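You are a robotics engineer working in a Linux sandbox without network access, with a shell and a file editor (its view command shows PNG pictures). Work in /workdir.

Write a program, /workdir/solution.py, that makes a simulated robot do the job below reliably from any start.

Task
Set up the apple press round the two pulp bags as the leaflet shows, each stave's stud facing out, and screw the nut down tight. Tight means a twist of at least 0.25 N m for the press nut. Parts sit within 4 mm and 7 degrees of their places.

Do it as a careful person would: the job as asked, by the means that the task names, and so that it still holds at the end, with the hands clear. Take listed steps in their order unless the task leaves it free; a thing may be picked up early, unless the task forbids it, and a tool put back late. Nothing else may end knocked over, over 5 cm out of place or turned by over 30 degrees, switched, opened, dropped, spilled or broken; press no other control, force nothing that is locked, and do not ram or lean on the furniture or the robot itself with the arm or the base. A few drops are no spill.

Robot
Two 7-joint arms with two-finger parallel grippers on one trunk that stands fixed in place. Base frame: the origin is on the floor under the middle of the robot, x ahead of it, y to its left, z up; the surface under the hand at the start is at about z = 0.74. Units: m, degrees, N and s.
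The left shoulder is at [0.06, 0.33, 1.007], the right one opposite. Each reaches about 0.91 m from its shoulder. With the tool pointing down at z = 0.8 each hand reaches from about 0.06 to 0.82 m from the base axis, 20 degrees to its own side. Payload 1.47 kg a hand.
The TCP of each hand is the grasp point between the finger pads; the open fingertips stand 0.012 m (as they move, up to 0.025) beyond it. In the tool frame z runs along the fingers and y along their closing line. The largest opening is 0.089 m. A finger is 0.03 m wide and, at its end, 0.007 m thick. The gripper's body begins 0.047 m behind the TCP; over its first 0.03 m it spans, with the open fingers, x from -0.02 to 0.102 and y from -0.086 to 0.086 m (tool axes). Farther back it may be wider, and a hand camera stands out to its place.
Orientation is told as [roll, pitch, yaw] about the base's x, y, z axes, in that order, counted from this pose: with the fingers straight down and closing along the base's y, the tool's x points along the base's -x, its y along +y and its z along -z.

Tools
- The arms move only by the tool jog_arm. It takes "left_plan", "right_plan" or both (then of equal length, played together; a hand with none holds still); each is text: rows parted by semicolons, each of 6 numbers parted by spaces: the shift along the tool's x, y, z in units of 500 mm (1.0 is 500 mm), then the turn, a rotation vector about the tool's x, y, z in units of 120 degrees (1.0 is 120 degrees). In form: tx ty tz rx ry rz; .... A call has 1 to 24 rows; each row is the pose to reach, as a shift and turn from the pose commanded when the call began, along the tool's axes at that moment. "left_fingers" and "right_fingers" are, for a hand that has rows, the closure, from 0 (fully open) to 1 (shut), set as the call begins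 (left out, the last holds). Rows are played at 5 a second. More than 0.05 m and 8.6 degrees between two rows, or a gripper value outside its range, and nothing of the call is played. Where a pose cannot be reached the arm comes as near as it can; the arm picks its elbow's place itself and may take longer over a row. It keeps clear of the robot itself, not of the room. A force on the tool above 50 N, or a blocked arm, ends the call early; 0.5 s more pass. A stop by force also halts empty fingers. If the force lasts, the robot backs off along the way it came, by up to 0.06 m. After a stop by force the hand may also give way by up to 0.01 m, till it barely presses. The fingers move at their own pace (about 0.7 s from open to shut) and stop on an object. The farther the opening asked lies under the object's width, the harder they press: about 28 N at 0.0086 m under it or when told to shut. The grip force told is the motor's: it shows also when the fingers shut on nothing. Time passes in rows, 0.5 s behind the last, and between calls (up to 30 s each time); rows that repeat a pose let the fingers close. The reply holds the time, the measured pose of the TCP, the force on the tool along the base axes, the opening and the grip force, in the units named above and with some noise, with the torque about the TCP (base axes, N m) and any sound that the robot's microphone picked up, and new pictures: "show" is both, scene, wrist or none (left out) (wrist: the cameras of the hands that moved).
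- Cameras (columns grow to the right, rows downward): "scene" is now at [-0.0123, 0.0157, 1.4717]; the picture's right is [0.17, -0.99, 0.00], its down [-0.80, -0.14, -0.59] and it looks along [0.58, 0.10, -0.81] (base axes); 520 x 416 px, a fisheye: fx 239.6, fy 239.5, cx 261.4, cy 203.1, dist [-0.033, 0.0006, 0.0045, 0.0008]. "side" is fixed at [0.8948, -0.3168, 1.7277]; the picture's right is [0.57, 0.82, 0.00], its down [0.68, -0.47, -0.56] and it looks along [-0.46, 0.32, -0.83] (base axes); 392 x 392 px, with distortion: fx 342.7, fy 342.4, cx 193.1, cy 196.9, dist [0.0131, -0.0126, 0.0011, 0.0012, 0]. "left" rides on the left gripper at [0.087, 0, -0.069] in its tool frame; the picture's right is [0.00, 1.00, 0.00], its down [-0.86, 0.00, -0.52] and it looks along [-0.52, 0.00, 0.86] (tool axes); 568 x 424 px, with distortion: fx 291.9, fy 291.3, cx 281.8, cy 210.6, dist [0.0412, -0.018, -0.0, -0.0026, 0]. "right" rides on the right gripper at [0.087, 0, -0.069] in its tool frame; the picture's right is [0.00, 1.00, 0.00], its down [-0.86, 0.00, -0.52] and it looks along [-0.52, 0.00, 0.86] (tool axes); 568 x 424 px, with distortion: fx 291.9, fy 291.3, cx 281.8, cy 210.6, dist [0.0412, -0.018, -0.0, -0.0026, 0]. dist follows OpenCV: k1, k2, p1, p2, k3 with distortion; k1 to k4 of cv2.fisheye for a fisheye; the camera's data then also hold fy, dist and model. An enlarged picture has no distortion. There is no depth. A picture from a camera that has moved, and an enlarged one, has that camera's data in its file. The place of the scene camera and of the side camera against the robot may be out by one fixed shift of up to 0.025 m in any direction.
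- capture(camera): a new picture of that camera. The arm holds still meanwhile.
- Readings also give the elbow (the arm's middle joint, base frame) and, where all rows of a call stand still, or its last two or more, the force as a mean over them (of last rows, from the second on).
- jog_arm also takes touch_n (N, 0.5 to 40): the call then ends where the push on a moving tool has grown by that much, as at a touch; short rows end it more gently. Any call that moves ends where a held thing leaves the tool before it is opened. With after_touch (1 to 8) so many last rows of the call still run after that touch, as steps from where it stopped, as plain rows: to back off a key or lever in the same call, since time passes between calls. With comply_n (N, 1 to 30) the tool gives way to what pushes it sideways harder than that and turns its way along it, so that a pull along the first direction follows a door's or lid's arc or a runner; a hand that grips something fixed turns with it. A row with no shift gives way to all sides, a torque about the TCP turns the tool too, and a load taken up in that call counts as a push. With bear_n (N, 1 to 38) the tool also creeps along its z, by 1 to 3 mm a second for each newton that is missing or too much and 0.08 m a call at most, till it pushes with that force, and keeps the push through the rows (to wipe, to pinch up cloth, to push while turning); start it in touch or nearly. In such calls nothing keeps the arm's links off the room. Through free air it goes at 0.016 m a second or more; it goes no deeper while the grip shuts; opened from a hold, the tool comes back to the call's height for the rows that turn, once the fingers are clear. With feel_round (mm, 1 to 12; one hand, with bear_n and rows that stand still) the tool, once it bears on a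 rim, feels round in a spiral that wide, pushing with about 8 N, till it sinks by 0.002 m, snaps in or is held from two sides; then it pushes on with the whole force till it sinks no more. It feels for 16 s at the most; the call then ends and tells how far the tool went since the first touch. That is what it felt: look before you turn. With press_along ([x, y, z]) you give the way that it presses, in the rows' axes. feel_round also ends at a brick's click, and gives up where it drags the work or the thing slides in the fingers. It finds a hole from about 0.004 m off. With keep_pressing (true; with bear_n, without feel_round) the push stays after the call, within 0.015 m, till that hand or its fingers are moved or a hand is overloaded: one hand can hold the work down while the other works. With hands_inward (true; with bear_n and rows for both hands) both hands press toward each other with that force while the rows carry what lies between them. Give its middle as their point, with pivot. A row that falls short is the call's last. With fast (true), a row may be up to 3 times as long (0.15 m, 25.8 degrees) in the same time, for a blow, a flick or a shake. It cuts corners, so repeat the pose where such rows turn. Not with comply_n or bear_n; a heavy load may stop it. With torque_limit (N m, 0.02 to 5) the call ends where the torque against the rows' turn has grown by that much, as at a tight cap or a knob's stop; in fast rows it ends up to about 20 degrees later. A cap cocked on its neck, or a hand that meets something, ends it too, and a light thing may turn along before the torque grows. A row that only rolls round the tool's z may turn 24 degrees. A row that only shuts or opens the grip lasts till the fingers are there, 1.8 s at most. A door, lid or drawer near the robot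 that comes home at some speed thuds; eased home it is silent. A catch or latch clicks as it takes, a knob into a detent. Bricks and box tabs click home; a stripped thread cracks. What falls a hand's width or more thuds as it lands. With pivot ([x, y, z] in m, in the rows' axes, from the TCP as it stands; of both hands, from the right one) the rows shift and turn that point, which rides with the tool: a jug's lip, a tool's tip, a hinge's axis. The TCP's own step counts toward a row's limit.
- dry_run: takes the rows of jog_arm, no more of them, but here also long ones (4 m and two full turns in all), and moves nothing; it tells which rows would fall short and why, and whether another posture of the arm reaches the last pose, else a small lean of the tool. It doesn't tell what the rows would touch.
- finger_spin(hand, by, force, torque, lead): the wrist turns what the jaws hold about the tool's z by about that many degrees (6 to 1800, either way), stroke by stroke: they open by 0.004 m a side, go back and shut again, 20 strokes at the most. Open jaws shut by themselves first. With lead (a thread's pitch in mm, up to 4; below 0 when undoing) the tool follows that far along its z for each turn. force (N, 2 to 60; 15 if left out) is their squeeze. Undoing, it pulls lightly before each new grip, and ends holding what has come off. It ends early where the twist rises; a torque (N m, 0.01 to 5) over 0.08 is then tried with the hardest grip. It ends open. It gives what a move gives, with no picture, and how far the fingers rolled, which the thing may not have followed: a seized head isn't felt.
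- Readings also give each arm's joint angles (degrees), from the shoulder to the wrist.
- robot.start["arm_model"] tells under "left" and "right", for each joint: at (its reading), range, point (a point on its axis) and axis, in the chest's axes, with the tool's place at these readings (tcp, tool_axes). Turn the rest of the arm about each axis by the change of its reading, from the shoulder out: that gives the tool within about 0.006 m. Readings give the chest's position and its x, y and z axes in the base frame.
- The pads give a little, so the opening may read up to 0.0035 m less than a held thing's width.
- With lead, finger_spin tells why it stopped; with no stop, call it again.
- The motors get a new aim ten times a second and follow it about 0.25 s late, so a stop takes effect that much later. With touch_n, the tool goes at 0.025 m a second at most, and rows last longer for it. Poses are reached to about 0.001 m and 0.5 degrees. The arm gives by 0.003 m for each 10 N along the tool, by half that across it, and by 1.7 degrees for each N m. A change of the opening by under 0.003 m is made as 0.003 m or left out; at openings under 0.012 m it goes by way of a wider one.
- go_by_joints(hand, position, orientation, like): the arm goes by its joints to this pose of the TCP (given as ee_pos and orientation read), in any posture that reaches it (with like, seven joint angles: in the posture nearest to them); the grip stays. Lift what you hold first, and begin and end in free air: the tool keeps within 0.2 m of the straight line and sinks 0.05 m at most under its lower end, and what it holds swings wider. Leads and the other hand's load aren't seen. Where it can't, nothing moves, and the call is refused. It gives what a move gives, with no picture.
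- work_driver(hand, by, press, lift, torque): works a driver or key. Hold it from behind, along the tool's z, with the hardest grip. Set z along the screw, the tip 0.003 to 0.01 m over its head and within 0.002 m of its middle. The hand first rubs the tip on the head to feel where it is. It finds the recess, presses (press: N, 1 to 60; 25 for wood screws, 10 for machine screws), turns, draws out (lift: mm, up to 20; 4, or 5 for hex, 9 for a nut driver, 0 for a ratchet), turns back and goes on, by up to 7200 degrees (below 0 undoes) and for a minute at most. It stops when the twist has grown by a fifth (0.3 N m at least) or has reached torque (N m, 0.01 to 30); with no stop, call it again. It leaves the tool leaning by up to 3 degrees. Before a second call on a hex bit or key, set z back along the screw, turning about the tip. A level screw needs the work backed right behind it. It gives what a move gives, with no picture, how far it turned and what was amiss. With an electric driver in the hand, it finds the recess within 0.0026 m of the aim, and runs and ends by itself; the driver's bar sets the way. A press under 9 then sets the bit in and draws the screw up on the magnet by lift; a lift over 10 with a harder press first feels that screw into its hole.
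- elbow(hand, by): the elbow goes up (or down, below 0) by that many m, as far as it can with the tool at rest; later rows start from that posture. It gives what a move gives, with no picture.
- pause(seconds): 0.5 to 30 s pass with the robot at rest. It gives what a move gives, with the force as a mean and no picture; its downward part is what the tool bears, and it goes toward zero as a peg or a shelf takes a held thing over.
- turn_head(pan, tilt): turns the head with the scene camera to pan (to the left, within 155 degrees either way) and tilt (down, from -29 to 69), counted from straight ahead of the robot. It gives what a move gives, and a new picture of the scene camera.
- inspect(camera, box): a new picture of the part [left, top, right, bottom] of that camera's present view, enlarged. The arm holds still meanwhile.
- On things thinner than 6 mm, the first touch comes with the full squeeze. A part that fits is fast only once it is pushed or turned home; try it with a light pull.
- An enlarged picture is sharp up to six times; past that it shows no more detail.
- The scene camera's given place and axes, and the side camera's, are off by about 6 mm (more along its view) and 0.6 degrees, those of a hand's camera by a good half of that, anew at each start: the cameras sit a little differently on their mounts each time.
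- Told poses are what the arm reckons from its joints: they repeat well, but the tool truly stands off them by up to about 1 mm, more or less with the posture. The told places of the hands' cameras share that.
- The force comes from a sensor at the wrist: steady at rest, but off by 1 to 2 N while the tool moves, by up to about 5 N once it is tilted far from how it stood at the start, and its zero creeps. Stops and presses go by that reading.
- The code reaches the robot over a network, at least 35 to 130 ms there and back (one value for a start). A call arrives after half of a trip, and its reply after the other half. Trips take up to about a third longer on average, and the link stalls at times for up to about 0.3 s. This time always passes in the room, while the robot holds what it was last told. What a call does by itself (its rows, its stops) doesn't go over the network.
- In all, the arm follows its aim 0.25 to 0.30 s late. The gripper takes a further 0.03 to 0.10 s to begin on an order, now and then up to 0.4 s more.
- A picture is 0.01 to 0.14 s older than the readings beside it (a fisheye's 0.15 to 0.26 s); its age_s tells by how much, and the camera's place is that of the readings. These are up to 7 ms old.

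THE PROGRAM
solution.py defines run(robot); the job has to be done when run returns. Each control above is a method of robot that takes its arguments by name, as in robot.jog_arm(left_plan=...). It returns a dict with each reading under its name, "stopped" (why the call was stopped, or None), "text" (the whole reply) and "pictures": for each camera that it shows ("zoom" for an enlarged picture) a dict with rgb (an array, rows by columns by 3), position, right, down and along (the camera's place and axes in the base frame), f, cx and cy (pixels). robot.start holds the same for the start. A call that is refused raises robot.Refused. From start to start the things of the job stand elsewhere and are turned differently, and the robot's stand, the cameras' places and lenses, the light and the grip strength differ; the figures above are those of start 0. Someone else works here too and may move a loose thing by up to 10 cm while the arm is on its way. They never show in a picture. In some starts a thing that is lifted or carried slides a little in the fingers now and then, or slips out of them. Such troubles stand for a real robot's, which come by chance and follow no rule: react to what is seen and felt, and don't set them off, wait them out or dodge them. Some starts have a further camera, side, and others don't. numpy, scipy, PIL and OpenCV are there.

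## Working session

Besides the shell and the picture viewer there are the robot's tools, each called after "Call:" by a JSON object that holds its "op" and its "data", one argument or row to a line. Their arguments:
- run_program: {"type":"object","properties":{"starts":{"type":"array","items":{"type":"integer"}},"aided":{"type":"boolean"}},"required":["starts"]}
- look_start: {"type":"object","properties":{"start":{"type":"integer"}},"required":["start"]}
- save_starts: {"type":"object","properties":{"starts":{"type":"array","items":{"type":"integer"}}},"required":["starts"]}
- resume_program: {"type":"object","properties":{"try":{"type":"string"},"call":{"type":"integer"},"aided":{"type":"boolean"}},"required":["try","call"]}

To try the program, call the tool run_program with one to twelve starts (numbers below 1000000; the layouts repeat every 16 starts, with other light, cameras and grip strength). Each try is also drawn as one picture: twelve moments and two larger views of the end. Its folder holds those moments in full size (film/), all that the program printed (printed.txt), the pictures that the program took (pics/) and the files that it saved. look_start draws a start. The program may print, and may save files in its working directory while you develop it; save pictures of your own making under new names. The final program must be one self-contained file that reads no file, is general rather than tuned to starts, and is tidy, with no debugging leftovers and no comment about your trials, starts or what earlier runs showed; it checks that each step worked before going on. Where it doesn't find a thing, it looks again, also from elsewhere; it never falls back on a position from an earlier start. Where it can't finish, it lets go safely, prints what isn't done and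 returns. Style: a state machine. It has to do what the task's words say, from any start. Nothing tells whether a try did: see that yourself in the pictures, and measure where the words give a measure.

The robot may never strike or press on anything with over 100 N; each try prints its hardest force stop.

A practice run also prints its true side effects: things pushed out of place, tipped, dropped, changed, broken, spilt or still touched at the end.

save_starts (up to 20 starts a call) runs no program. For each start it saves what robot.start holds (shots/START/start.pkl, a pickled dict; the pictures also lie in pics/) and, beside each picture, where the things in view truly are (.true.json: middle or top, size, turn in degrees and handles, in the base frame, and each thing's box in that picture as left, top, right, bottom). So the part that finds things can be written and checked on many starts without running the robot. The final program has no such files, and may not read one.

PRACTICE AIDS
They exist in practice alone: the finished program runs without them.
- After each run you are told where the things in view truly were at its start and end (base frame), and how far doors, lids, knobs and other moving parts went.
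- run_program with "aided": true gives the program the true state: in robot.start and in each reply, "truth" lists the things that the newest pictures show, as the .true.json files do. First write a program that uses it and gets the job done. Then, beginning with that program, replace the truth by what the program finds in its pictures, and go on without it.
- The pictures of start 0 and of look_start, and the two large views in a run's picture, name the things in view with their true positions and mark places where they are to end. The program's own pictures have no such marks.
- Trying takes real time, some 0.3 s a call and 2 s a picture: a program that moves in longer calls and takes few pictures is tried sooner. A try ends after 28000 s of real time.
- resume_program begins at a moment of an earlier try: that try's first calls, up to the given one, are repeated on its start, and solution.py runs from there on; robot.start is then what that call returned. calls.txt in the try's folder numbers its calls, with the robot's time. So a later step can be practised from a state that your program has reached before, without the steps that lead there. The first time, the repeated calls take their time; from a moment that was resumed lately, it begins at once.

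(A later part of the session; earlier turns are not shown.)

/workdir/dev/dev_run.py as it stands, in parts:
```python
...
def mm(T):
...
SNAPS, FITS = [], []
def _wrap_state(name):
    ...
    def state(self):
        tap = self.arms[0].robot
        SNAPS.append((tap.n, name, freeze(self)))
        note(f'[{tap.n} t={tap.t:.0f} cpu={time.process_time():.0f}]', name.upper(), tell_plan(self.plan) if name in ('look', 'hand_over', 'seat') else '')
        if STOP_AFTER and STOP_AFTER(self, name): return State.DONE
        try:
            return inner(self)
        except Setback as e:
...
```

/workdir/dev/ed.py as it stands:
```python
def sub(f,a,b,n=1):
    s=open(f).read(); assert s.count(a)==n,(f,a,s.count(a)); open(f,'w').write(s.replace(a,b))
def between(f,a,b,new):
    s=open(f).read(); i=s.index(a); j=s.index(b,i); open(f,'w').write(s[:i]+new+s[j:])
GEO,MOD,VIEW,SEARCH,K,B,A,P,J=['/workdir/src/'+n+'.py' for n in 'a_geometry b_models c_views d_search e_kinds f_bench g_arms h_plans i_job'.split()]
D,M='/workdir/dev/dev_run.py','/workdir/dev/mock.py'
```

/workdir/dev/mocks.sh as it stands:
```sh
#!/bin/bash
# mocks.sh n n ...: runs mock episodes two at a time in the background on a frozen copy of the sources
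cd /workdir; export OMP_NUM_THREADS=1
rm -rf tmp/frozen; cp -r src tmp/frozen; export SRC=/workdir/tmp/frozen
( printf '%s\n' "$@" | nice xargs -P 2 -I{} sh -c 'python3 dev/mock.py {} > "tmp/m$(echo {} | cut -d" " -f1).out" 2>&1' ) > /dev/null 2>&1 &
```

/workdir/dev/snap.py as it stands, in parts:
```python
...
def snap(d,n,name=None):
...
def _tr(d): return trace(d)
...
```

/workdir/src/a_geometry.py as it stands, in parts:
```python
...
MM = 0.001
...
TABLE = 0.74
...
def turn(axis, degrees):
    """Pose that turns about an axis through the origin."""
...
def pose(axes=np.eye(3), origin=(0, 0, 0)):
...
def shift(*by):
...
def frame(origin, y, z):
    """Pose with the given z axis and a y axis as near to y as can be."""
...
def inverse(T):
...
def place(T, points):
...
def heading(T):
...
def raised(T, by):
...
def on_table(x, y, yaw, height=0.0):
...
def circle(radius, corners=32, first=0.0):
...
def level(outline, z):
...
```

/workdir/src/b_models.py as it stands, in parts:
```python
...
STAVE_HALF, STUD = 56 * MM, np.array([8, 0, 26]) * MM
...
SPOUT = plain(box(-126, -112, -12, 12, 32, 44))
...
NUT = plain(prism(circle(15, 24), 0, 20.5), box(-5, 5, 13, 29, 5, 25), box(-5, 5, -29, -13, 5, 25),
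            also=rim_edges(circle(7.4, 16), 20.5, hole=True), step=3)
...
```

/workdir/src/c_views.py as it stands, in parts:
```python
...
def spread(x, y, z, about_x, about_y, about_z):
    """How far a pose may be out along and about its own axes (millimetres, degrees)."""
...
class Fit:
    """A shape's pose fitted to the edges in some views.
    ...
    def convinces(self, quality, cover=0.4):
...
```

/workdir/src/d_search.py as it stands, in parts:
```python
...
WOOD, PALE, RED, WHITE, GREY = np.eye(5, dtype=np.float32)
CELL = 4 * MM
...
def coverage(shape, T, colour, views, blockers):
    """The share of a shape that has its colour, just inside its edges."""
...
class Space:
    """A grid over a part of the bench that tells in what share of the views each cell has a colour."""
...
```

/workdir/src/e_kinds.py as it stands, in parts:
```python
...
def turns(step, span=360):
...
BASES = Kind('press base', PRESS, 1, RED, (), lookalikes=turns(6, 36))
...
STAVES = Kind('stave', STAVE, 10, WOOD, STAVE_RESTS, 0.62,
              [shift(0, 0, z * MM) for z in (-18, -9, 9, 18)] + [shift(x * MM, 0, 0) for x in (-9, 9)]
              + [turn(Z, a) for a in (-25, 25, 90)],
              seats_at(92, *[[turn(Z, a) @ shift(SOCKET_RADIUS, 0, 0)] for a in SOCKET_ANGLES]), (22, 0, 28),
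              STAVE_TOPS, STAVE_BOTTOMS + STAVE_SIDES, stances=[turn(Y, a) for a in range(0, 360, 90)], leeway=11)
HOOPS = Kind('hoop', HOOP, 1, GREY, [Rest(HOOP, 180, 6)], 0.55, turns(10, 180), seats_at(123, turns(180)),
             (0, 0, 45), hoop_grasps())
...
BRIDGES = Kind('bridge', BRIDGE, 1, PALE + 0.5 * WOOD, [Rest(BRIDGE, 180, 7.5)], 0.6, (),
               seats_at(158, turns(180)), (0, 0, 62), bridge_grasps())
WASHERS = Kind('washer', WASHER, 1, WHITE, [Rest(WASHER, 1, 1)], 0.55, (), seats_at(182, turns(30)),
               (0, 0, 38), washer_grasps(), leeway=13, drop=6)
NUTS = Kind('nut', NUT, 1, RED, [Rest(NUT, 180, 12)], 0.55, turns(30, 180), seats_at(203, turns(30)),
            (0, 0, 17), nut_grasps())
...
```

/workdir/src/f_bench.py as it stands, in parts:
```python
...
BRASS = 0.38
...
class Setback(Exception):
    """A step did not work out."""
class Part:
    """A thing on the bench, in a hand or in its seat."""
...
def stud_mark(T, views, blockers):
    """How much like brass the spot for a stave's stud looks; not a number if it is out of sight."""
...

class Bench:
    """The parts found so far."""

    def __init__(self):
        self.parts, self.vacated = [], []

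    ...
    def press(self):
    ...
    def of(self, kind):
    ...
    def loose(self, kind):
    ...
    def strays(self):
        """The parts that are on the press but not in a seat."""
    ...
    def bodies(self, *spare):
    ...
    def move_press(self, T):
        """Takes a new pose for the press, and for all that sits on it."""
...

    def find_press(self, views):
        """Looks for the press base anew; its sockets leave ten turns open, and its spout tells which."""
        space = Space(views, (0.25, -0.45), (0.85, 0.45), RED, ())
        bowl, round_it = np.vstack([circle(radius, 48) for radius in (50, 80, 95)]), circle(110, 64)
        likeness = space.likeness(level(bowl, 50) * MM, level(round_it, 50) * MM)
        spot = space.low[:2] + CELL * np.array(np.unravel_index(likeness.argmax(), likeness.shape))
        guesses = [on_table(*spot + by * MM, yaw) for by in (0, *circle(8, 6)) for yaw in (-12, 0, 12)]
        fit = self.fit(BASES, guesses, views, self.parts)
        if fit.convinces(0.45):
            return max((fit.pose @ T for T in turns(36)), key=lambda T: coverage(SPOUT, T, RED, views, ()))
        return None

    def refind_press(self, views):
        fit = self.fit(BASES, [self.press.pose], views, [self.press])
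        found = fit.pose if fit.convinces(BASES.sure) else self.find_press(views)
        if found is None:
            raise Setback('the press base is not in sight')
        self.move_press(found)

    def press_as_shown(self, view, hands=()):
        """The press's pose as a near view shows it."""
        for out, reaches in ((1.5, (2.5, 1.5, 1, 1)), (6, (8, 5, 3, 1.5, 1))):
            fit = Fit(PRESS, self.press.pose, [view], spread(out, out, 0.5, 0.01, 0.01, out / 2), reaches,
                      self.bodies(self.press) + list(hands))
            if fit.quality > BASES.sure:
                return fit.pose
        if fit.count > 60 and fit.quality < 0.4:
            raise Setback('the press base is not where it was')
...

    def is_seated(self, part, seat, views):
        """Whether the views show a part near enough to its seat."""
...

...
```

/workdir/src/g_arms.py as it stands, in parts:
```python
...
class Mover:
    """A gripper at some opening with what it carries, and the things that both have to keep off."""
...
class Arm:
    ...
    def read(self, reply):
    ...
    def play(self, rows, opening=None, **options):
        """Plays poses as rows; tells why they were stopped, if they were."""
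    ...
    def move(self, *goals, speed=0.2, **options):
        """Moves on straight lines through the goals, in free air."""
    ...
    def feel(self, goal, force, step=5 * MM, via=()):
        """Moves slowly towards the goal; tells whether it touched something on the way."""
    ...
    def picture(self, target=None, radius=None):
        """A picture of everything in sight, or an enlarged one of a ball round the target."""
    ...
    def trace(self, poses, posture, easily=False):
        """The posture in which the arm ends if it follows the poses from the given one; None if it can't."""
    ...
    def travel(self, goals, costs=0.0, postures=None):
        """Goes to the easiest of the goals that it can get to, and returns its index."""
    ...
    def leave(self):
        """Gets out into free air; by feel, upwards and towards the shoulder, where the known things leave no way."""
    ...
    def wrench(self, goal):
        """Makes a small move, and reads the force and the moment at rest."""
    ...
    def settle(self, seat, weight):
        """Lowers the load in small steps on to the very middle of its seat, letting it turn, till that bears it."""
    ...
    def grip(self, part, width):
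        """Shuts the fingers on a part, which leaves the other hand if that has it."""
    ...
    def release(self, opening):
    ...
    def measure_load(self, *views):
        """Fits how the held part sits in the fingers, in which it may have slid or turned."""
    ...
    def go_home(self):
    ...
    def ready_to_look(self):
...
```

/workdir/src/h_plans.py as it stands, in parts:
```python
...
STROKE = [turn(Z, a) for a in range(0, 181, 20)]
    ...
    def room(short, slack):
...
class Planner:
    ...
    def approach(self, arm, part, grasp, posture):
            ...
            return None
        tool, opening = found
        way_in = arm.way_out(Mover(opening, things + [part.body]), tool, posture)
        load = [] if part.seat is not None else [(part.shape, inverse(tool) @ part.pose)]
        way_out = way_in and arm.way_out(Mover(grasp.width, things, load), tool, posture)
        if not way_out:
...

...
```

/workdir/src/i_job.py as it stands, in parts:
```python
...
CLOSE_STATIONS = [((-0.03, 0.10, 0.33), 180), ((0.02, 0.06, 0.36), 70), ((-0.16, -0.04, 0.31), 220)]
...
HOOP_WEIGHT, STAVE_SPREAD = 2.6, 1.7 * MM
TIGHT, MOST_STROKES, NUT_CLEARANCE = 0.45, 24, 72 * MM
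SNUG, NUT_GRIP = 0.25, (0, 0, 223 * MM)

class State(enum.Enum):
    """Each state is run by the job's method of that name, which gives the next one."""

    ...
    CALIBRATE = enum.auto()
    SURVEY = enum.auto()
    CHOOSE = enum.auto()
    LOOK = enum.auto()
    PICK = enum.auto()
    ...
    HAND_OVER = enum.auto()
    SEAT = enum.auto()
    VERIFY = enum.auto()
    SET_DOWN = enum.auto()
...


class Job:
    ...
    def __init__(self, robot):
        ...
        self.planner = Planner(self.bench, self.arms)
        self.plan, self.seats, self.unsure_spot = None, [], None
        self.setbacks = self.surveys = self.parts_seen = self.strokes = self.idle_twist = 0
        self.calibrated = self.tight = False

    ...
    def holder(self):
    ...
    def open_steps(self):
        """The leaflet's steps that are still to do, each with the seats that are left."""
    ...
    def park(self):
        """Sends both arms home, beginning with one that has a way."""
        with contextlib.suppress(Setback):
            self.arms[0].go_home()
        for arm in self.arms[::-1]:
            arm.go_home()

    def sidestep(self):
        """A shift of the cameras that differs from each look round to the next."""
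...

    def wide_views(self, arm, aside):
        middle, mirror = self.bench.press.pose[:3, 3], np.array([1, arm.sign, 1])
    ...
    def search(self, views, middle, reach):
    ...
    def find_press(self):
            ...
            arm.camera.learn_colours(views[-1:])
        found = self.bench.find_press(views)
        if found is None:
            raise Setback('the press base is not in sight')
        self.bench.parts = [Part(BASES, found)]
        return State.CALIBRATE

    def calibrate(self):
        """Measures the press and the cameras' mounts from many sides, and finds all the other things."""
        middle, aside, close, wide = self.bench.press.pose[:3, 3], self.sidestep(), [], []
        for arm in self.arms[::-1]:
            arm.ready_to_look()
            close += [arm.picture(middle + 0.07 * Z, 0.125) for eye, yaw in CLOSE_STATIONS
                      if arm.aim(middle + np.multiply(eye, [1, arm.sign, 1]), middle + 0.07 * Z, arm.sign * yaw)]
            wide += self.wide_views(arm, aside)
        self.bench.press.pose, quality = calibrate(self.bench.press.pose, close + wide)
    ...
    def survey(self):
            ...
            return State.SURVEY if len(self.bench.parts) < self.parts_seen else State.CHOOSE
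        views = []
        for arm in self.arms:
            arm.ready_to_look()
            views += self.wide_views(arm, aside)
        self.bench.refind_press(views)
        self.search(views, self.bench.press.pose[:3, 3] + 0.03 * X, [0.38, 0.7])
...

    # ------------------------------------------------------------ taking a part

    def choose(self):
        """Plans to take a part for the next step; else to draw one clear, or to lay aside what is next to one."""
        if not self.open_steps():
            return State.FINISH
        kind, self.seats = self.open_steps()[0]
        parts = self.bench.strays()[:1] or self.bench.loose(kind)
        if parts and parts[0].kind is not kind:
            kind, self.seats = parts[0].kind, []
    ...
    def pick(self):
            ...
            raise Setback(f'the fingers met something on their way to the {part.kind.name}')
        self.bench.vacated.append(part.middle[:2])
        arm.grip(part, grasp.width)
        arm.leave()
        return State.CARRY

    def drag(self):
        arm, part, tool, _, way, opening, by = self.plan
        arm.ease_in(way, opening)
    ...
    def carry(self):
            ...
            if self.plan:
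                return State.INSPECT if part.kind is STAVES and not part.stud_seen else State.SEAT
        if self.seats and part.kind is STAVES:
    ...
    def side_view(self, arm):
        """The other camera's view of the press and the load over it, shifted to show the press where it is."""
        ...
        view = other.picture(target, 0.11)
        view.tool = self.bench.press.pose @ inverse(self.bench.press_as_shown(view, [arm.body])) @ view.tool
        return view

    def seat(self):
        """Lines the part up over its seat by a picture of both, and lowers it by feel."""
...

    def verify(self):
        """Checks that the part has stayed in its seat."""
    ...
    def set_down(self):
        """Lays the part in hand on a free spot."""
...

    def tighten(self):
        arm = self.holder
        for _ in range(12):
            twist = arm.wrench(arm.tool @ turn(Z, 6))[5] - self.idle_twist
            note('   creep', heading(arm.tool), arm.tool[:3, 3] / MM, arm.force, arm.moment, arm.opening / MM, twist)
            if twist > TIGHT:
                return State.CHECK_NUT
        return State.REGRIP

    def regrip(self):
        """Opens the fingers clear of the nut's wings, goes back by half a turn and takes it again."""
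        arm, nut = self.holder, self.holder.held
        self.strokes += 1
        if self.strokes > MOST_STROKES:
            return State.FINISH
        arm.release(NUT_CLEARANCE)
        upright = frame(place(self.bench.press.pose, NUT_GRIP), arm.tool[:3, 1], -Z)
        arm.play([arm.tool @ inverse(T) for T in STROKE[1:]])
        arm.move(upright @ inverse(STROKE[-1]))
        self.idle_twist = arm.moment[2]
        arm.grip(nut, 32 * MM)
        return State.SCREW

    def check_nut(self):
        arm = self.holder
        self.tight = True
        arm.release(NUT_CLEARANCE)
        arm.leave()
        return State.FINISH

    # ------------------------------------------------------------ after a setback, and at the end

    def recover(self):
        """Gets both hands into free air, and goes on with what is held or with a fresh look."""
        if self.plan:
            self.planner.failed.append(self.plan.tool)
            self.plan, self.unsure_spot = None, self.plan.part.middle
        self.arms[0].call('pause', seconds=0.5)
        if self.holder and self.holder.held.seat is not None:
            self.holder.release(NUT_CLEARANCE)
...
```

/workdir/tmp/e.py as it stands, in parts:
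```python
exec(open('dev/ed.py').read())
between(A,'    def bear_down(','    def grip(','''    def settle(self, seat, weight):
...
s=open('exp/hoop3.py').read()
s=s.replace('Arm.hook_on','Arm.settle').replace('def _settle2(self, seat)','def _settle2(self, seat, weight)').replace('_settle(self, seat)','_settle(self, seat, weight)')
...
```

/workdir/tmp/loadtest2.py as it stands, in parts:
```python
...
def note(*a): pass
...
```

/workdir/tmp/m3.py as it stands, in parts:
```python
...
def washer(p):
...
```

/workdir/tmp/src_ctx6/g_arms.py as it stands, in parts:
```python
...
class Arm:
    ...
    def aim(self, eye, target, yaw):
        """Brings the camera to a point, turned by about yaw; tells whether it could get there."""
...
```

```bash
cd /workdir && python3 - <<'E'
exec(open('dev/ed.py').read())
between(J,"    def seat(self):","    def verify(self):",'''    def line_up(self):
        """Brings the part over its seat, and measures both in one picture."""
        arm, part, _, posture, _, _, T = self.plan
        kind = part.kind
        arm.other.go_home()
        over = self.bench.press.pose @ T @ shift(kind.entry) @ inverse(arm.hold)
        arm.travel([over], postures=[arm.trace([over], posture)])
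        view = arm.picture((part.middle + place(self.bench.press.pose @ T, kind.shape.middle)) / 2,
                           max(kind.shape.radius + 0.04, 0.085))
        before, fit = part.pose, arm.measure_load(view)
        self.bench.move_press(self.bench.press_as_shown(view))
        if kind is HOOPS:
            arm.measure_load(view, self.side_view(arm))
        if kind is STAVES and part is not self.doubted and has_slid(before, fit, view):
            self.doubted, part.stud_seen = part, False
            return State.INSPECT
        tool = raised(self.bench.press.pose @ T @ inverse(arm.hold), kind.drop)
        if Mover(arm.width, self.bench.bodies(part)).room(tool, MM) < 0:
            raise Setback(f'the {kind.name} has slid too far in the fingers')
        return State.SEAT

    def lower(self, goal):
        """Lowers the part in hand by feel; tells whether it has come to rest."""
        arm = self.holder
        tool = goal @ inverse(arm.hold)
        if arm.held.kind is HOOPS:
            return not arm.feel(raised(tool, 3.5 * MM), 3, 3 * MM) and arm.settle(goal, HOOP_WEIGHT)
        if arm.held.kind is STAVES:
            # The studs reach only just under the hoop, so each stave is stood against its socket's outer wall.
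            outer = shift(STAVE_SPREAD * goal[:3, 0]) @ tool
            return arm.feel(raised(outer, -5 * MM), 5, 4 * MM, [raised(tool, 9 * MM), raised(outer, 5 * MM)])
        return arm.feel(raised(tool, -5 * MM), 5, 4 * MM)

    def seat(self):
        """Lowers the part into its seat, feeling round for a hole where it stops short, and lets go of it."""
        arm, part, _, _, opening, seat, T = self.plan
        kind, goal = part.kind, self.bench.press.pose @ T
        arm.move(raised(goal @ inverse(arm.hold), kind.entry[2]), speed=0.08)
        self.idle_twist = arm.moment[2]
        at_rest = self.lower(goal)
        if kind in (STAVES, BRIDGES, WASHERS) and (part.pose - goal)[2, 3] > kind.leeway:
            arm.play([arm.tool] * 2, bear_n=8, feel_round=3)
            note('   round', mm(inverse(goal) @ part.pose), arm.force, arm.moment)
            if kind is STAVES and (part.pose - goal)[2, 3] < kind.leeway:
                at_rest = self.lower(part.pose)
        height = (part.pose - goal)[2, 3]
        if not at_rest or height > kind.leeway:
            arm.move(raised(arm.tool, kind.entry[2] - height), speed=0.08)
            part.stud_seen = False
            raise Setback(f'the {kind.name} stopped {height / MM:.0f} mm over its seat')
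        part.seat = seat
        if kind is NUTS:
            return State.SCREW
        arm.release(opening)
        part.pose = goal
        arm.leave()
        return State.VERIFY

''')
sub(J,"    SEAT = enum.auto()\n","    LINE_UP = enum.auto()\n    SEAT = enum.auto()\n")
sub(J,"    SURVEY = enum.auto()\n","    SURVEY = enum.auto()\n    RELOCATE = enum.auto()\n")
sub(J,"not part.stud_seen else State.SEAT","not part.stud_seen else State.LINE_UP")
sub(J,"self.plan, self.seats, self.unsure_spot = None, [], None","self.seats, self.plan, self.unsure_spot, self.doubted = [], None, None, None")
sub(B,"class Bench:",'''def has_slid(before, fit, view):
    """Whether a stave that is seen edge-on shows its ends or its stud elsewhere than they were taken to be."""
    foot = np.linalg.norm(place(fit.pose - before, -STAVE_HALF * Z))
    return foot > 3.5 * MM or fit.found[0] < 0.75 * fit.due[0] or stud_mark(fit.pose, [view], ()) < BRASS


class Bench:''')
sub(D,"if name in ('look', 'hand_over', 'seat')","if name in ('look', 'hand_over', 'line_up')")
E
grep -n "^def place" -A4 src/a_geometry.py; grep -n "^def apart" -A6 src/a_geometry.py; cat src/d_search.py | sed -n '1,142p'
```

```text
62:def place(T, points):
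63-    return np.asarray(points) @ T[:3, :3].T + T[:3, 3]
64-
65-
66-def unit(v):
71:def apart(A, B):
72-    """Distance and angle between two poses."""
73-    x = untwist(inverse(A) @ B)
74-    return np.linalg.norm(x[:3]), np.degrees(np.linalg.norm(x[3:]))
75-
76-
77-def heading(T):


# ---------------------------------------------------------------- finding things by their colours

WOOD, PALE, RED, WHITE, GREY = np.eye(5, dtype=np.float32)
CELL = 4 * MM


def tones(rgb):
    """Redness, yellowness and lightness on a log scale."""
    red, green, blue = np.moveaxis(np.log(np.maximum(rgb, 0) + 6), -1, 0)
    return np.stack([red - green, green - blue, (red + green + blue) / 3], -1)


def table_tone(views):
    """The commonest colour on the bench as these views show it."""
    spots = np.mgrid[0.3:0.7:0.01, -0.55:0.55:0.01, TABLE:TABLE + 0.5].reshape(3, -1).T
    found = np.vstack([tones(sample(v.smooth, v.project(spots[v.shows(spots)])[0][None])[0]) for v in views])
    tone = np.median(found, 0)
    for within in (0.12, 0.08):
        tone = np.median(found[np.linalg.norm((found - tone)[:, :2], axis=1) < within], 0)
    return tone.astype(np.float32)


def silhouette(view, solids, T, grow):
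    mask = np.zeros(view.size[::-1], np.uint8)
    for piece in solids.pieces:
        corners, depth = view.project(place(T, piece))
        if (depth > 0.01).any():
            cv2.fillConvexPoly(mask, cv2.convexHull(corners[depth > 0.01].round().astype(np.int32)), 1)
    return cv2.dilate(mask, np.ones((2 * grow + 1,) * 2)) > 0


@functools.lru_cache(20)
def colours(view):
    """How much each pixel looks like each colour."""
    def ramp(x, start, end):
        return np.clip((x - start) / (end - start), 0, 1)
    red, yellow, light = np.moveaxis(tones(view.smooth) - view.camera.table_tone, -1, 0)
    wood = ramp(yellow, 0.06, 0.16) * ramp(red - 0.45 * yellow, -0.16, -0.09) * ramp(red - yellow, 0.2, 0.05)
    pale = ramp(light, 0.15, 0.45) * ramp(red, 0.0, -0.07) * ramp(yellow, -0.12, -0.04)
    white = ramp(light, 0.1, 0.35) * ramp(yellow, -0.02, -0.09)
    grey = ramp(red + yellow, -0.08, -0.22) * ramp(light, 0.2, 0.0)
    return np.dstack([wood, pale, ramp(red - yellow, 0.15, 0.4), white, grey])


def unexplained(view, colour, known):
    """A colour's share in each pixel and that pixel's weight, leaving out the fingers and known parts.

    Grey counts in thin lines only.
    """
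    maps = colours(view)
    share, weight = maps @ colour, np.float32(~silhouette(view, fingers(whole_mm(view.opening)), view.tool, 4))
    if colour is GREY:
        share = cv2.morphologyEx(share, cv2.MORPH_TOPHAT, np.ones((int(view.f / 12),) * 2))
    for part in known:
        mask = silhouette(view, *part.body, 1)
        weight[mask] *= np.clip(1 - maps[mask] @ (part.kind.colour > 0), 0, 1)
    return np.dstack([share * weight, weight])


def coverage(shape, T, colour, views, blockers):
    """The share of a shape that has its colour, just inside its edges."""
    points = place(T, shape.points - 2 * MM * unit(shape.normals + shape.others))
    pixels = [view.project(points[view.shows(points, 3, blockers)])[0].round().astype(int) for view in views]
    found = np.concatenate([colours(view)[at[:, 1], at[:, 0]] @ colour for view, at in zip(views, pixels)])
    return found.sum() / (len(found) + 1)


class Rest:
    """A way for a shape to lie over the origin, and the turns to try it in.

    The part of the shape that tells it best lies higher than `above` and at an x under `before`.
    """

    def __init__(self, shape, span, step, tipped=np.eye(4), height=0.0, above=0.0, before=1.0):
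        middle, lowest = place(tipped, shape.middle), place(tipped, shape.corners)[:, 2].min()
        self.shape, self.pose = shape, shift(-middle[0], -middle[1], height - lowest) @ tipped
        self.yaws, self.above, self.before = np.arange(0, span, step) - span // 2, above, before

    def probes(self):
        """Some points inside the shape, and some a little outside that it seldom covers from above."""
        points = self.shape.scatter(20000, 8 * MM)
        points = points[(place(self.pose, points)[:, 2] > self.above) & (points[:, 0] < self.before)]
        distance = self.shape.distance(points)
        inside, outside = points[distance < -0.5 * MM], points[(distance > 3 * MM) & (distance < 8 * MM)][:600]
        eyes = place(inverse(self.pose), level(circle(0.25, 8, 22), 0.45))
        covered = np.mean([self.shape.hides(eye, 2 * outside - eye) for eye in eyes], 0)
        return place(self.pose, inside[:48]), place(self.pose, outside[covered < 0.55][:64])


class Space:
    """A grid over a part of the bench that tells in what share of the views each cell has a colour."""

    def __init__(self, views, low, high, colour, known):
        self.low = np.array([*low, TABLE])
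        self.size = np.ceil(np.subtract(high, low) / CELL).astype(int)
        self.maps = [(view, unexplained(view, colour, known)) for view in views]
        self.layers = {}

    def layer(self, k):
        if k not in self.layers:
            grid = np.array([[0, CELL, self.low[0]], [CELL, 0, self.low[1]], [0, 0, TABLE + k * CELL], [0, 0, 1]])
            total = sum(cv2.warpPerspective(maps, view.lens @ inverse(view.pose)[:3] @ grid, self.size[::-1].tolist(),
                                            flags=cv2.INTER_LINEAR | cv2.WARP_INVERSE_MAP) for view, maps in self.maps)
            self.layers[k] = total[..., 0] / (total[..., 1] + 0.5)
        return self.layers[k]

    def likeness(self, inside, outside):
        """For each place on the bench, how full of the colour the inside probes are and how free the others."""
        edge = int(abs(np.vstack([inside, outside])).max() / CELL) + 2
        shares = np.zeros((2, *self.size + 2 * edge), np.float32)
        for share, points in zip(shares, (inside, outside)):
            for i, j, k in np.round(points / CELL).astype(int):
                share[edge - i:, edge - j:][:self.size[0], :self.size[1]] += self.layer(k)
            share /= len(points)
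        return (shares[0] ** 2 * (1 - shares[1]))[edge:-edge, edge:-edge]

    def guesses(self, rests):
        """The likeliest places for a shape in turn, each as a list of poses with the best first."""
        stances = [turn(Z, yaw) @ rest.pose for rest in rests for yaw in rest.yaws]
        maps = np.array([self.likeness(*(turned(points, yaw) for points in rest.probes))
                         for rest in rests for yaw in rest.yaws])
        best = maps.max(0)
        peaks = np.argwhere((best == ndimage.maximum_filter(best, 5)) & (best > 0.05))
        for peak in sorted(peaks, key=lambda peak: -best[tuple(peak)]):
            corner = np.maximum(peak - 2, 0)
            near = maps[:, corner[0]:peak[0] + 3, corner[1]:peak[1] + 3]
            poses = []
            for k in np.argsort(-near.max((1, 2)))[:12]:
                cell = corner + np.unravel_index(near[k].argmax(), near[k].shape)
                poses.append(shift(self.low + [*cell * CELL, 0]) @ stances[k])
            yield poses


def best_views(views, point, count):
    """The views that show a point largest and nearest to their middle."""
    def merit(view):
        x = place(inverse(view.pose), point)
        return view.f * x[2] / (x @ x)
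    return sorted((view for view in views if view.shows(point[None])[0]), key=merit, reverse=True)[:count]
```

```bash
cd /workdir && grep -H "press press base" runs/01[2349]*/log.txt runs/029*/log.txt | sed 's/  */ /g' | awk '{print $1,$6,$10}' | sort -k2 -n | head -32 | sed 's/runs.//; s/.log.txt//' | tr '\n' ';'; python3 dev/calls.py 018_start0 570 604 | grep -n "capture\|inspect" | cut -c1-40 | tr '\n' ';'
```

```text
029_start1: q n;029_start1: q n;014_start5: 0.095 5;029_start1: 0.405 269;029_start1: 0.416 259;029_start1: 0.422 289;029_start1: 0.427 213;029_start1: 0.432 182;029_start1: 0.434 276;029_start1: 0.451 189;029_start1: 0.467 292;014_start5: 0.473 14;029_start1: 0.476 259;029_start1: 0.504 178;014_start5: 0.522 18;014_start5: 0.554 17;014_start0: 0.562 14;014_start5: 0.588 17;014_start5: 0.601 36;014_start5: 0.652 76;014_start0: 0.691 105;014_start5: 0.726 129;019_start0: 0.741 114;014_start5: 0.743 106;019_start0: 0.749 135;014_start0: 0.777 107;014_start0: 0.779 136;019_start0: 0.781 208;029_start1: 0.793 224;014_start0: 0.798 129;013_start3: 0.817 291;029_start2: 0.82 180;3:572 capture right;5:574 capture right;7:576 capture right;11:580 capture left;13:582 capture left;15:584 capture left;17:586 capture left;19:588 capture left;21:590 capture left;23:592 capture right;25:594 capture right;27:596 capture right;29:598 capture right;31:600 capture right;33:602 capture right;
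```

```bash
cd /workdir && python3 - <<'E'
exec(open('dev/ed.py').read())
between(B,"    def find_press(self, views):","    def is_seated(",'''    def find_press(self, views):
        """Looks for the press base where it was, then all over; its sockets leave ten turns, its spout tells which."""
        before = self.press.pose
        fit = self.fit(BASES, [before], views, [self.press])
        if not fit.convinces(BASES.sure):
            space = Space(views, (0.25, -0.45), (0.85, 0.45), RED, ())
            bowl, round_it = np.vstack([circle(radius, 48) for radius in (80, 95)]), circle(110, 64)
            likeness = space.likeness(level(bowl, 45) * MM, level(round_it, 50) * MM)
            spot = space.low[:2] + CELL * np.array(np.unravel_index(likeness.argmax(), likeness.shape))
            self.move_press(on_table(*spot, heading(before)))
            guesses = [on_table(*spot + by * MM, yaw) for by in (0, *circle(8, 6)) for yaw in (-12, 0, 12)]
            fit = self.fit(BASES, guesses, views, [self.press])
        if not fit.convinces(0.45):
            self.move_press(before)
            raise Setback('the press base is not in sight')
        self.move_press(max((fit.pose @ T for T in turns(36)), key=lambda T: coverage(SPOUT, T, RED, views, ())))

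    def press_as_shown(self, view, hands=()):
        """The press's pose as a near view shows it; None if that shows it to have been moved."""
        for out, reaches in ((1.5, (2.5, 1.5, 1, 1)), (6, (8, 5, 3, 1.5, 1))):
            fit = Fit(PRESS, self.press.pose, [view], spread(out, out, 0.5, 0.01, 0.01, out / 2), reaches,
                      self.bodies(self.press) + list(hands))
            if fit.quality > BASES.sure:
                return fit.pose
        return self.press.pose if fit.count < 60 else None

''')
between(B,"        self.parts, self.vacated = [], []","    def of(","""        self.press = Part(BASES, on_table(0.5, 0, 0))
        self.parts, self.vacated = [self.press], []

""")
between(J,"        found = self.bench.find_press(views)","        return State.CALIBRATE","        self.bench.find_press(views)\n")
sub(J,"self.bench.refind_press(views)","self.bench.find_press(views)")
E
cat > tmp/t.py <<'E'
exec(open('/workdir/dev/snap.py').read())
d='018_start0'
print([(s[0],s[1]) for s in trace(d)['snaps'] if s[0]>560])
for pics in ((580,582,584,586,588,590,592,594,596,598,600,602),(580,584,586),(592,596,598)):
  for off in (np.eye(4),shift(.009,-.005,0)@turn(Z,4),shift(.05,.07,0)@turn(Z,-20)):
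    job=snap(d,576,'survey') if any(s[0]==576 for s in _tr(d)['snaps']) else snap(d,577)
    B=job.bench; B.press=B.parts[0]; P=B.press.pose; B.move_press(P@off)
    vs=[view(d,n,job) for n in pics]; del FITS[:]
    try: B.find_press(vs); print(mm(inverse(P)@B.press.pose),end=' ')
    except Setback as e: print(e,end=' ')
    f=max(FITS,key=lambda f:f.merit); print(round(f.quality,2),round(f.cover,2),f.count,mm(inverse(P)@f.pose))
E
python3 tmp/t.py; python3 dev/pics.py 018_start0 580-586 592-598 cols=4 k=0.6
```

```text
Traceback (most recent call last):
  File "/workdir/tmp/t.py", line 1, in <module>
    exec(open('/workdir/dev/snap.py').read())
    ~~~~^^^^^^^^^^^^^^^^^^^^^^^^^^^^^^^^^^^^^
  File "<string>", line 4, in <module>
  File "/workdir/dev/dev_run.py", line 105, in <module>
    if _s is not State.DONE: _wrap_state(_s.name.lower())
                             ~~~~~~~~~~~^^^^^^^^^^^^^^^^^
  File "/workdir/dev/dev_run.py", line 91, in _wrap_state
    inner = getattr(Job, name)
AttributeError: type object 'Job' has no attribute 'relocate'
```

View /workdir/tmp/a.png

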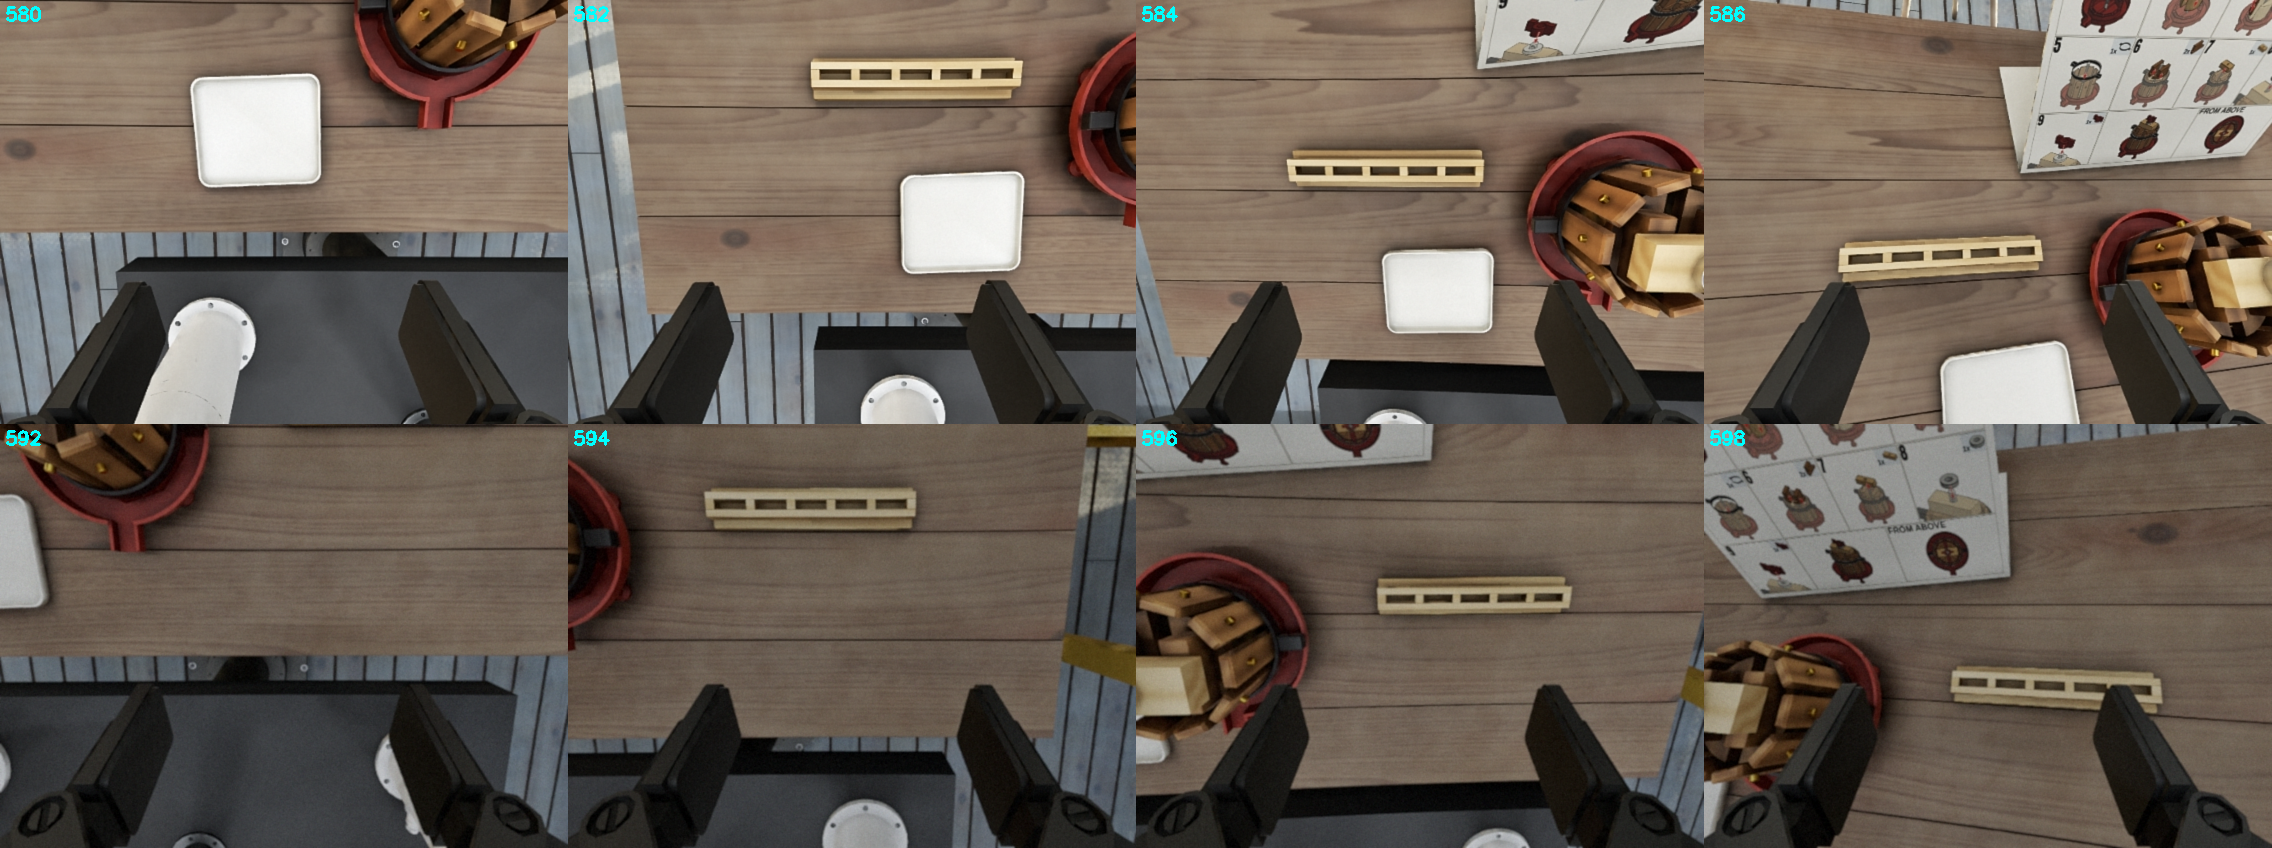

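```bash
cd /workdir && python3 - <<'E'
exec(open('dev/ed.py').read())
sub(J,"    def wide_views(self, arm, aside):","""    def press_views(self, arm, aside=0):
        middle, mirror = self.bench.press.pose[:3, 3], np.array([1, arm.sign, 1])
        arm.ready_to_look()
        return [arm.picture(middle + 0.07 * Z, 0.125) for eye, yaw in CLOSE_STATIONS
                if arm.aim(middle + mirror * np.add(eye, aside), middle + 0.07 * Z, arm.sign * yaw)]

    def wide_views(self, arm, aside):""")
between(J,"        middle, aside, close, wide = self.bench","            wide += self.wide_views","""        middle, aside, close, wide = self.bench.press.pose[:3, 3], self.sidestep(), [], []
        for arm in self.arms[::-1]:
            close += self.press_views(arm, aside * [0.5, 0.5, -0.5])
""")
between(J,"        views = []\n        for arm in self.arms:\n            arm.ready_to_look()","    # ------------------------------------------------------------ taking a part",'''        close, wide = [], []
        for arm in self.arms:
            close += self.press_views(arm)
            wide += self.wide_views(arm, aside)
        self.bench.find_press(close)
        self.search(wide, self.bench.press.pose[:3, 3] + 0.03 * X, [0.38, 0.7])
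        self.parts_seen = len(self.bench.parts)
        return State.CHOOSE

    def relocate(self):
        """Finds the press again with the free hand's camera."""
        self.plan, self.relocated = None, True
        self.bench.find_press(self.press_views(self.holder.other))
        return State.CARRY

''')
sub(J,"self.calibrated = self.tight = False","self.calibrated = self.relocated = self.tight = False")
sub(J,"""        self.bench.move_press(self.bench.press_as_shown(view))
        if kind is HOOPS:
            arm.measure_load(view, self.side_view(arm))
""","""        if (press := self.bench.press_as_shown(view)) is not None:
            self.bench.move_press(press)
        elif not self.relocated:
            return State.RELOCATE
        if kind is HOOPS:
            arm.measure_load(view, self.side_view(arm))
""")
sub(J,"""        view.tool = self.bench.press.pose @ inverse(self.bench.press_as_shown(view, [arm.body])) @ view.tool
""","""        if (shown := self.bench.press_as_shown(view, [arm.body])) is not None:
            view.tool = self.bench.press.pose @ inverse(shown) @ view.tool
""")
sub(J,"        self.idle_twist = arm.moment[2]\n        at_rest","        self.idle_twist, self.relocated = arm.moment[2], False\n        at_rest")
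# nut
sub(J,"""        if not self.open_steps():
            return State.FINISH
        kind, self.seats = self.open_steps()[0]
        parts = self.bench.strays()[:1] or self.bench.loose(kind)
""","""        kind, self.seats = next(iter(self.open_steps()), (NUTS, []))
        parts = self.bench.strays()[:1] or (self.bench.loose(kind) if self.seats else self.bench.of(NUTS))
""")
sub(J,"""        arm.grip(part, grasp.width)
        arm.leave()
""","""        arm.grip(part, grasp.width)
        if part.seat is not None:
            self.idle_twist = idle_twist
            return State.SCREW
        arm.leave()
""")
sub(J,"""        self.bench.vacated.append(part.middle[:2])
""","""        self.bench.vacated.append(part.middle[:2])
        idle_twist = arm.moment[2]
""")
sub(P,"""        tool, opening = found
""","""        tool, opening = found
        if part.seat is not None and arm.trace([tool @ turned for turned in STROKE], posture) is None:
            return None
""")
between(J,"    def tighten(self):","    # ------------------------------------------------------------ after a setback",'''    def tighten(self):
        """Turns the nut on in small steps, reading the twist at rest."""
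        arm = self.holder
        for _ in range(12):
            twist = arm.wrench(arm.tool @ turn(Z, 6))[5] - self.idle_twist
            note('   creep', heading(arm.tool), arm.tool[:3, 3] / MM, arm.force, arm.moment, arm.opening / MM, twist)
            if twist > TIGHT:
                return State.CHECK_NUT
        return State.REGRIP

    def regrip(self):
        """Opens the fingers clear of the nut's wings, goes back by half a turn and takes it again."""
        arm, nut = self.holder, self.holder.held
        self.strokes += 1
        if self.strokes > MOST_STROKES:
            return State.FINISH
        arm.release(NUT_CLEARANCE)
        upright = frame(place(self.bench.press.pose, NUT_GRIP), arm.tool[:3, 1], -Z)
        arm.play([arm.tool @ inverse(T) for T in STROKE[1:]])
        arm.move(upright @ inverse(STROKE[-1]))
        self.idle_twist = arm.moment[2]
        arm.grip(nut, arm.width)
        return State.SCREW

    def check_nut(self):
        """Lets go of the nut, and sees whether it has come down on to the washer."""
        arm, nut = self.holder, self.holder.held
        arm.release(NUT_CLEARANCE)
        arm.leave()
        views = [arm.picture(nut.middle, 0.05)]
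        nut.pose = max((Fit(NUT, raised(nut.pose, by), views, spread(1, 1, 4, 1, 1, 10), blockers=self.bench.bodies(nut))
                        for by in (0, 5 * MM, 10 * MM)), key=lambda fit: fit.quality).pose
        note('   nut at', (nut.pose[2, 3] - TABLE) / MM, [round(f.quality, 2) for f in FITS[-3:]])
        if nut.pose[2, 3] > TABLE + NUT_DOWN:
            raise Setback('the nut is stiff before it is down')
        self.tight = True
        return State.FINISH

''')
sub(J,"SNUG, NUT_GRIP = 0.25, (0, 0, 223 * MM)","SNUG, NUT_GRIP, NUT_DOWN = 0.25, (0, 0, 223 * MM), 196 * MM")
sub(J,"""        with contextlib.suppress(Setback):
            if self.holder:
                self.set_down()
""","""        with contextlib.suppress(Setback):
            if self.holder and self.holder.held.seat is not None:
                self.holder.release(NUT_CLEARANCE)
            if self.holder:
                self.set_down()
""")
E
sed -n '120,175p' dev/mock.py; python3 dev/build.py; dev/mocks.sh 1 2; sleep 240; tail -3 tmp/m1.out tmp/m2.out | cut -c1-200
```

```text
        s.t+=1.3+abs(q[0]-s.q[k]).max()*.6; s.q[k]=q[0]; s.put(k,T); return s.reply()
    def pause(s,seconds): s.t+=seconds; return s.reply()
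    def shot(s,k,f,c):
        C=s.T[k]@s.mount[k]; th=[(DRAW[p.kind.name],p.pose) for p in s.parts]+[(hand_draw(whole_mm(s.w[j])),s.T[j]) for j in s.ch]
        pic=dict(rgb=render(th,C,f,c),f=f,cx=c[0],cy=c[1]); s.t+=.15
        if 'pics' in s.opts: cv2.imwrite('p%04d.jpg'%len(LOG),pic['rgb'][...,::-1])
        return pic
    def capture(s,camera): p=s.start['pictures'][camera]; return s.reply(pics={camera:s.shot(camera,p['f'],np.array([p['cx'],p['cy']]))})
    def inspect(s,camera,box):
        p=s.start['pictures'][camera]; z=568/(box[2]-box[0])
        return s.reply(pics={'zoom':s.shot(camera,p['f']*z,(np.array([p['cx'],p['cy']])+.5-box[:2])*z-.5)})
if __name__=='__main__':
    n=int(sys.argv[1]); opts=dict((a.split('=')+[1])[:2] for a in sys.argv[2:])
    d=f'/workdir/tmp/mock/{n}'; os.system(f'rm -rf {d}; mkdir -p {d}'); os.chdir(d)
    m=Mock(n,opts)
    if 'prof' in opts:
        import cProfile,pstats; pr=cProfile.Profile(); pr.enable()
    job=run(m)
    if 'prof' in opts: pr.disable(); pstats.Stats(pr).sort_stats('cumtime').print_stats(45)
    P=m.parts[0].pose; err=[]
    for p in m.parts:
        if p.kind.seats:
            e=min((apart(P@T,p.pose) for g in p.kind.seats for T in g),key=lambda e:e[0]*1000+e[1]*(p.kind not in(NUTS,WASHERS)))
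            if e[0]>.003 or e[1]>5 and p.kind not in(NUTS,WASHERS): err.append((p.kind.name,np.round(e,3)))
    print('MOCK',n,'t %.0f cpu %.0f'%(m.t,time.process_time()),'hits',m.hits,'bad',err,'states',{k:sum(s[1]==k for s in SNAPS) for k in('survey','drag','set_down','hand_over','recover')})
2407 linestail: option used in invalid context -- 3
```

```bash
cd /workdir && tail -n 3 tmp/m1.out tmp/m2.out; ls; wc -l src/*.py; ps aux | grep -c mock.py; grep -n "solve(" dev/mock.py
```

```text
==> tmp/m1.out <==
    lab=pickle.load(open('/workdir/tmp/lab.pkl','rb'))[s]; det=pickle.load(open(f'/workdir/tmp/det{s}.pkl','rb'))
        ~~~~~~~~~~~~~~~~~~~~~~~~~~~~~~~~~~~~~~~~~~~~~~^^^
KeyError: 1

==> tmp/m2.out <==
    lab=pickle.load(open('/workdir/tmp/lab.pkl','rb'))[s]; det=pickle.load(open(f'/workdir/tmp/det{s}.pkl','rb'))
        ~~~~~~~~~~~~~~~~~~~~~~~~~~~~~~~~~~~~~~~~~~~~~~^^^
KeyError: 2
dev
exp
pics
runs
shots
solution.py
src
start0
tmp
   214 src/a_geometry.py
   136 src/b_models.py
   237 src/c_views.py
   142 src/d_search.py
   134 src/e_kinds.py
   191 src/f_bench.py
   465 src/g_arms.py
   246 src/h_plans.py
   475 src/i_job.py
     4 src/z_run.py
  2244 total
1
100:            s.t+=.2; q,ok=s.ch[k].solve(T[None],s.q[k][None],8,.649)
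116:        q,ok=s.ch[k].solve(T[None],np.radians(like)[None],8,.649)
```

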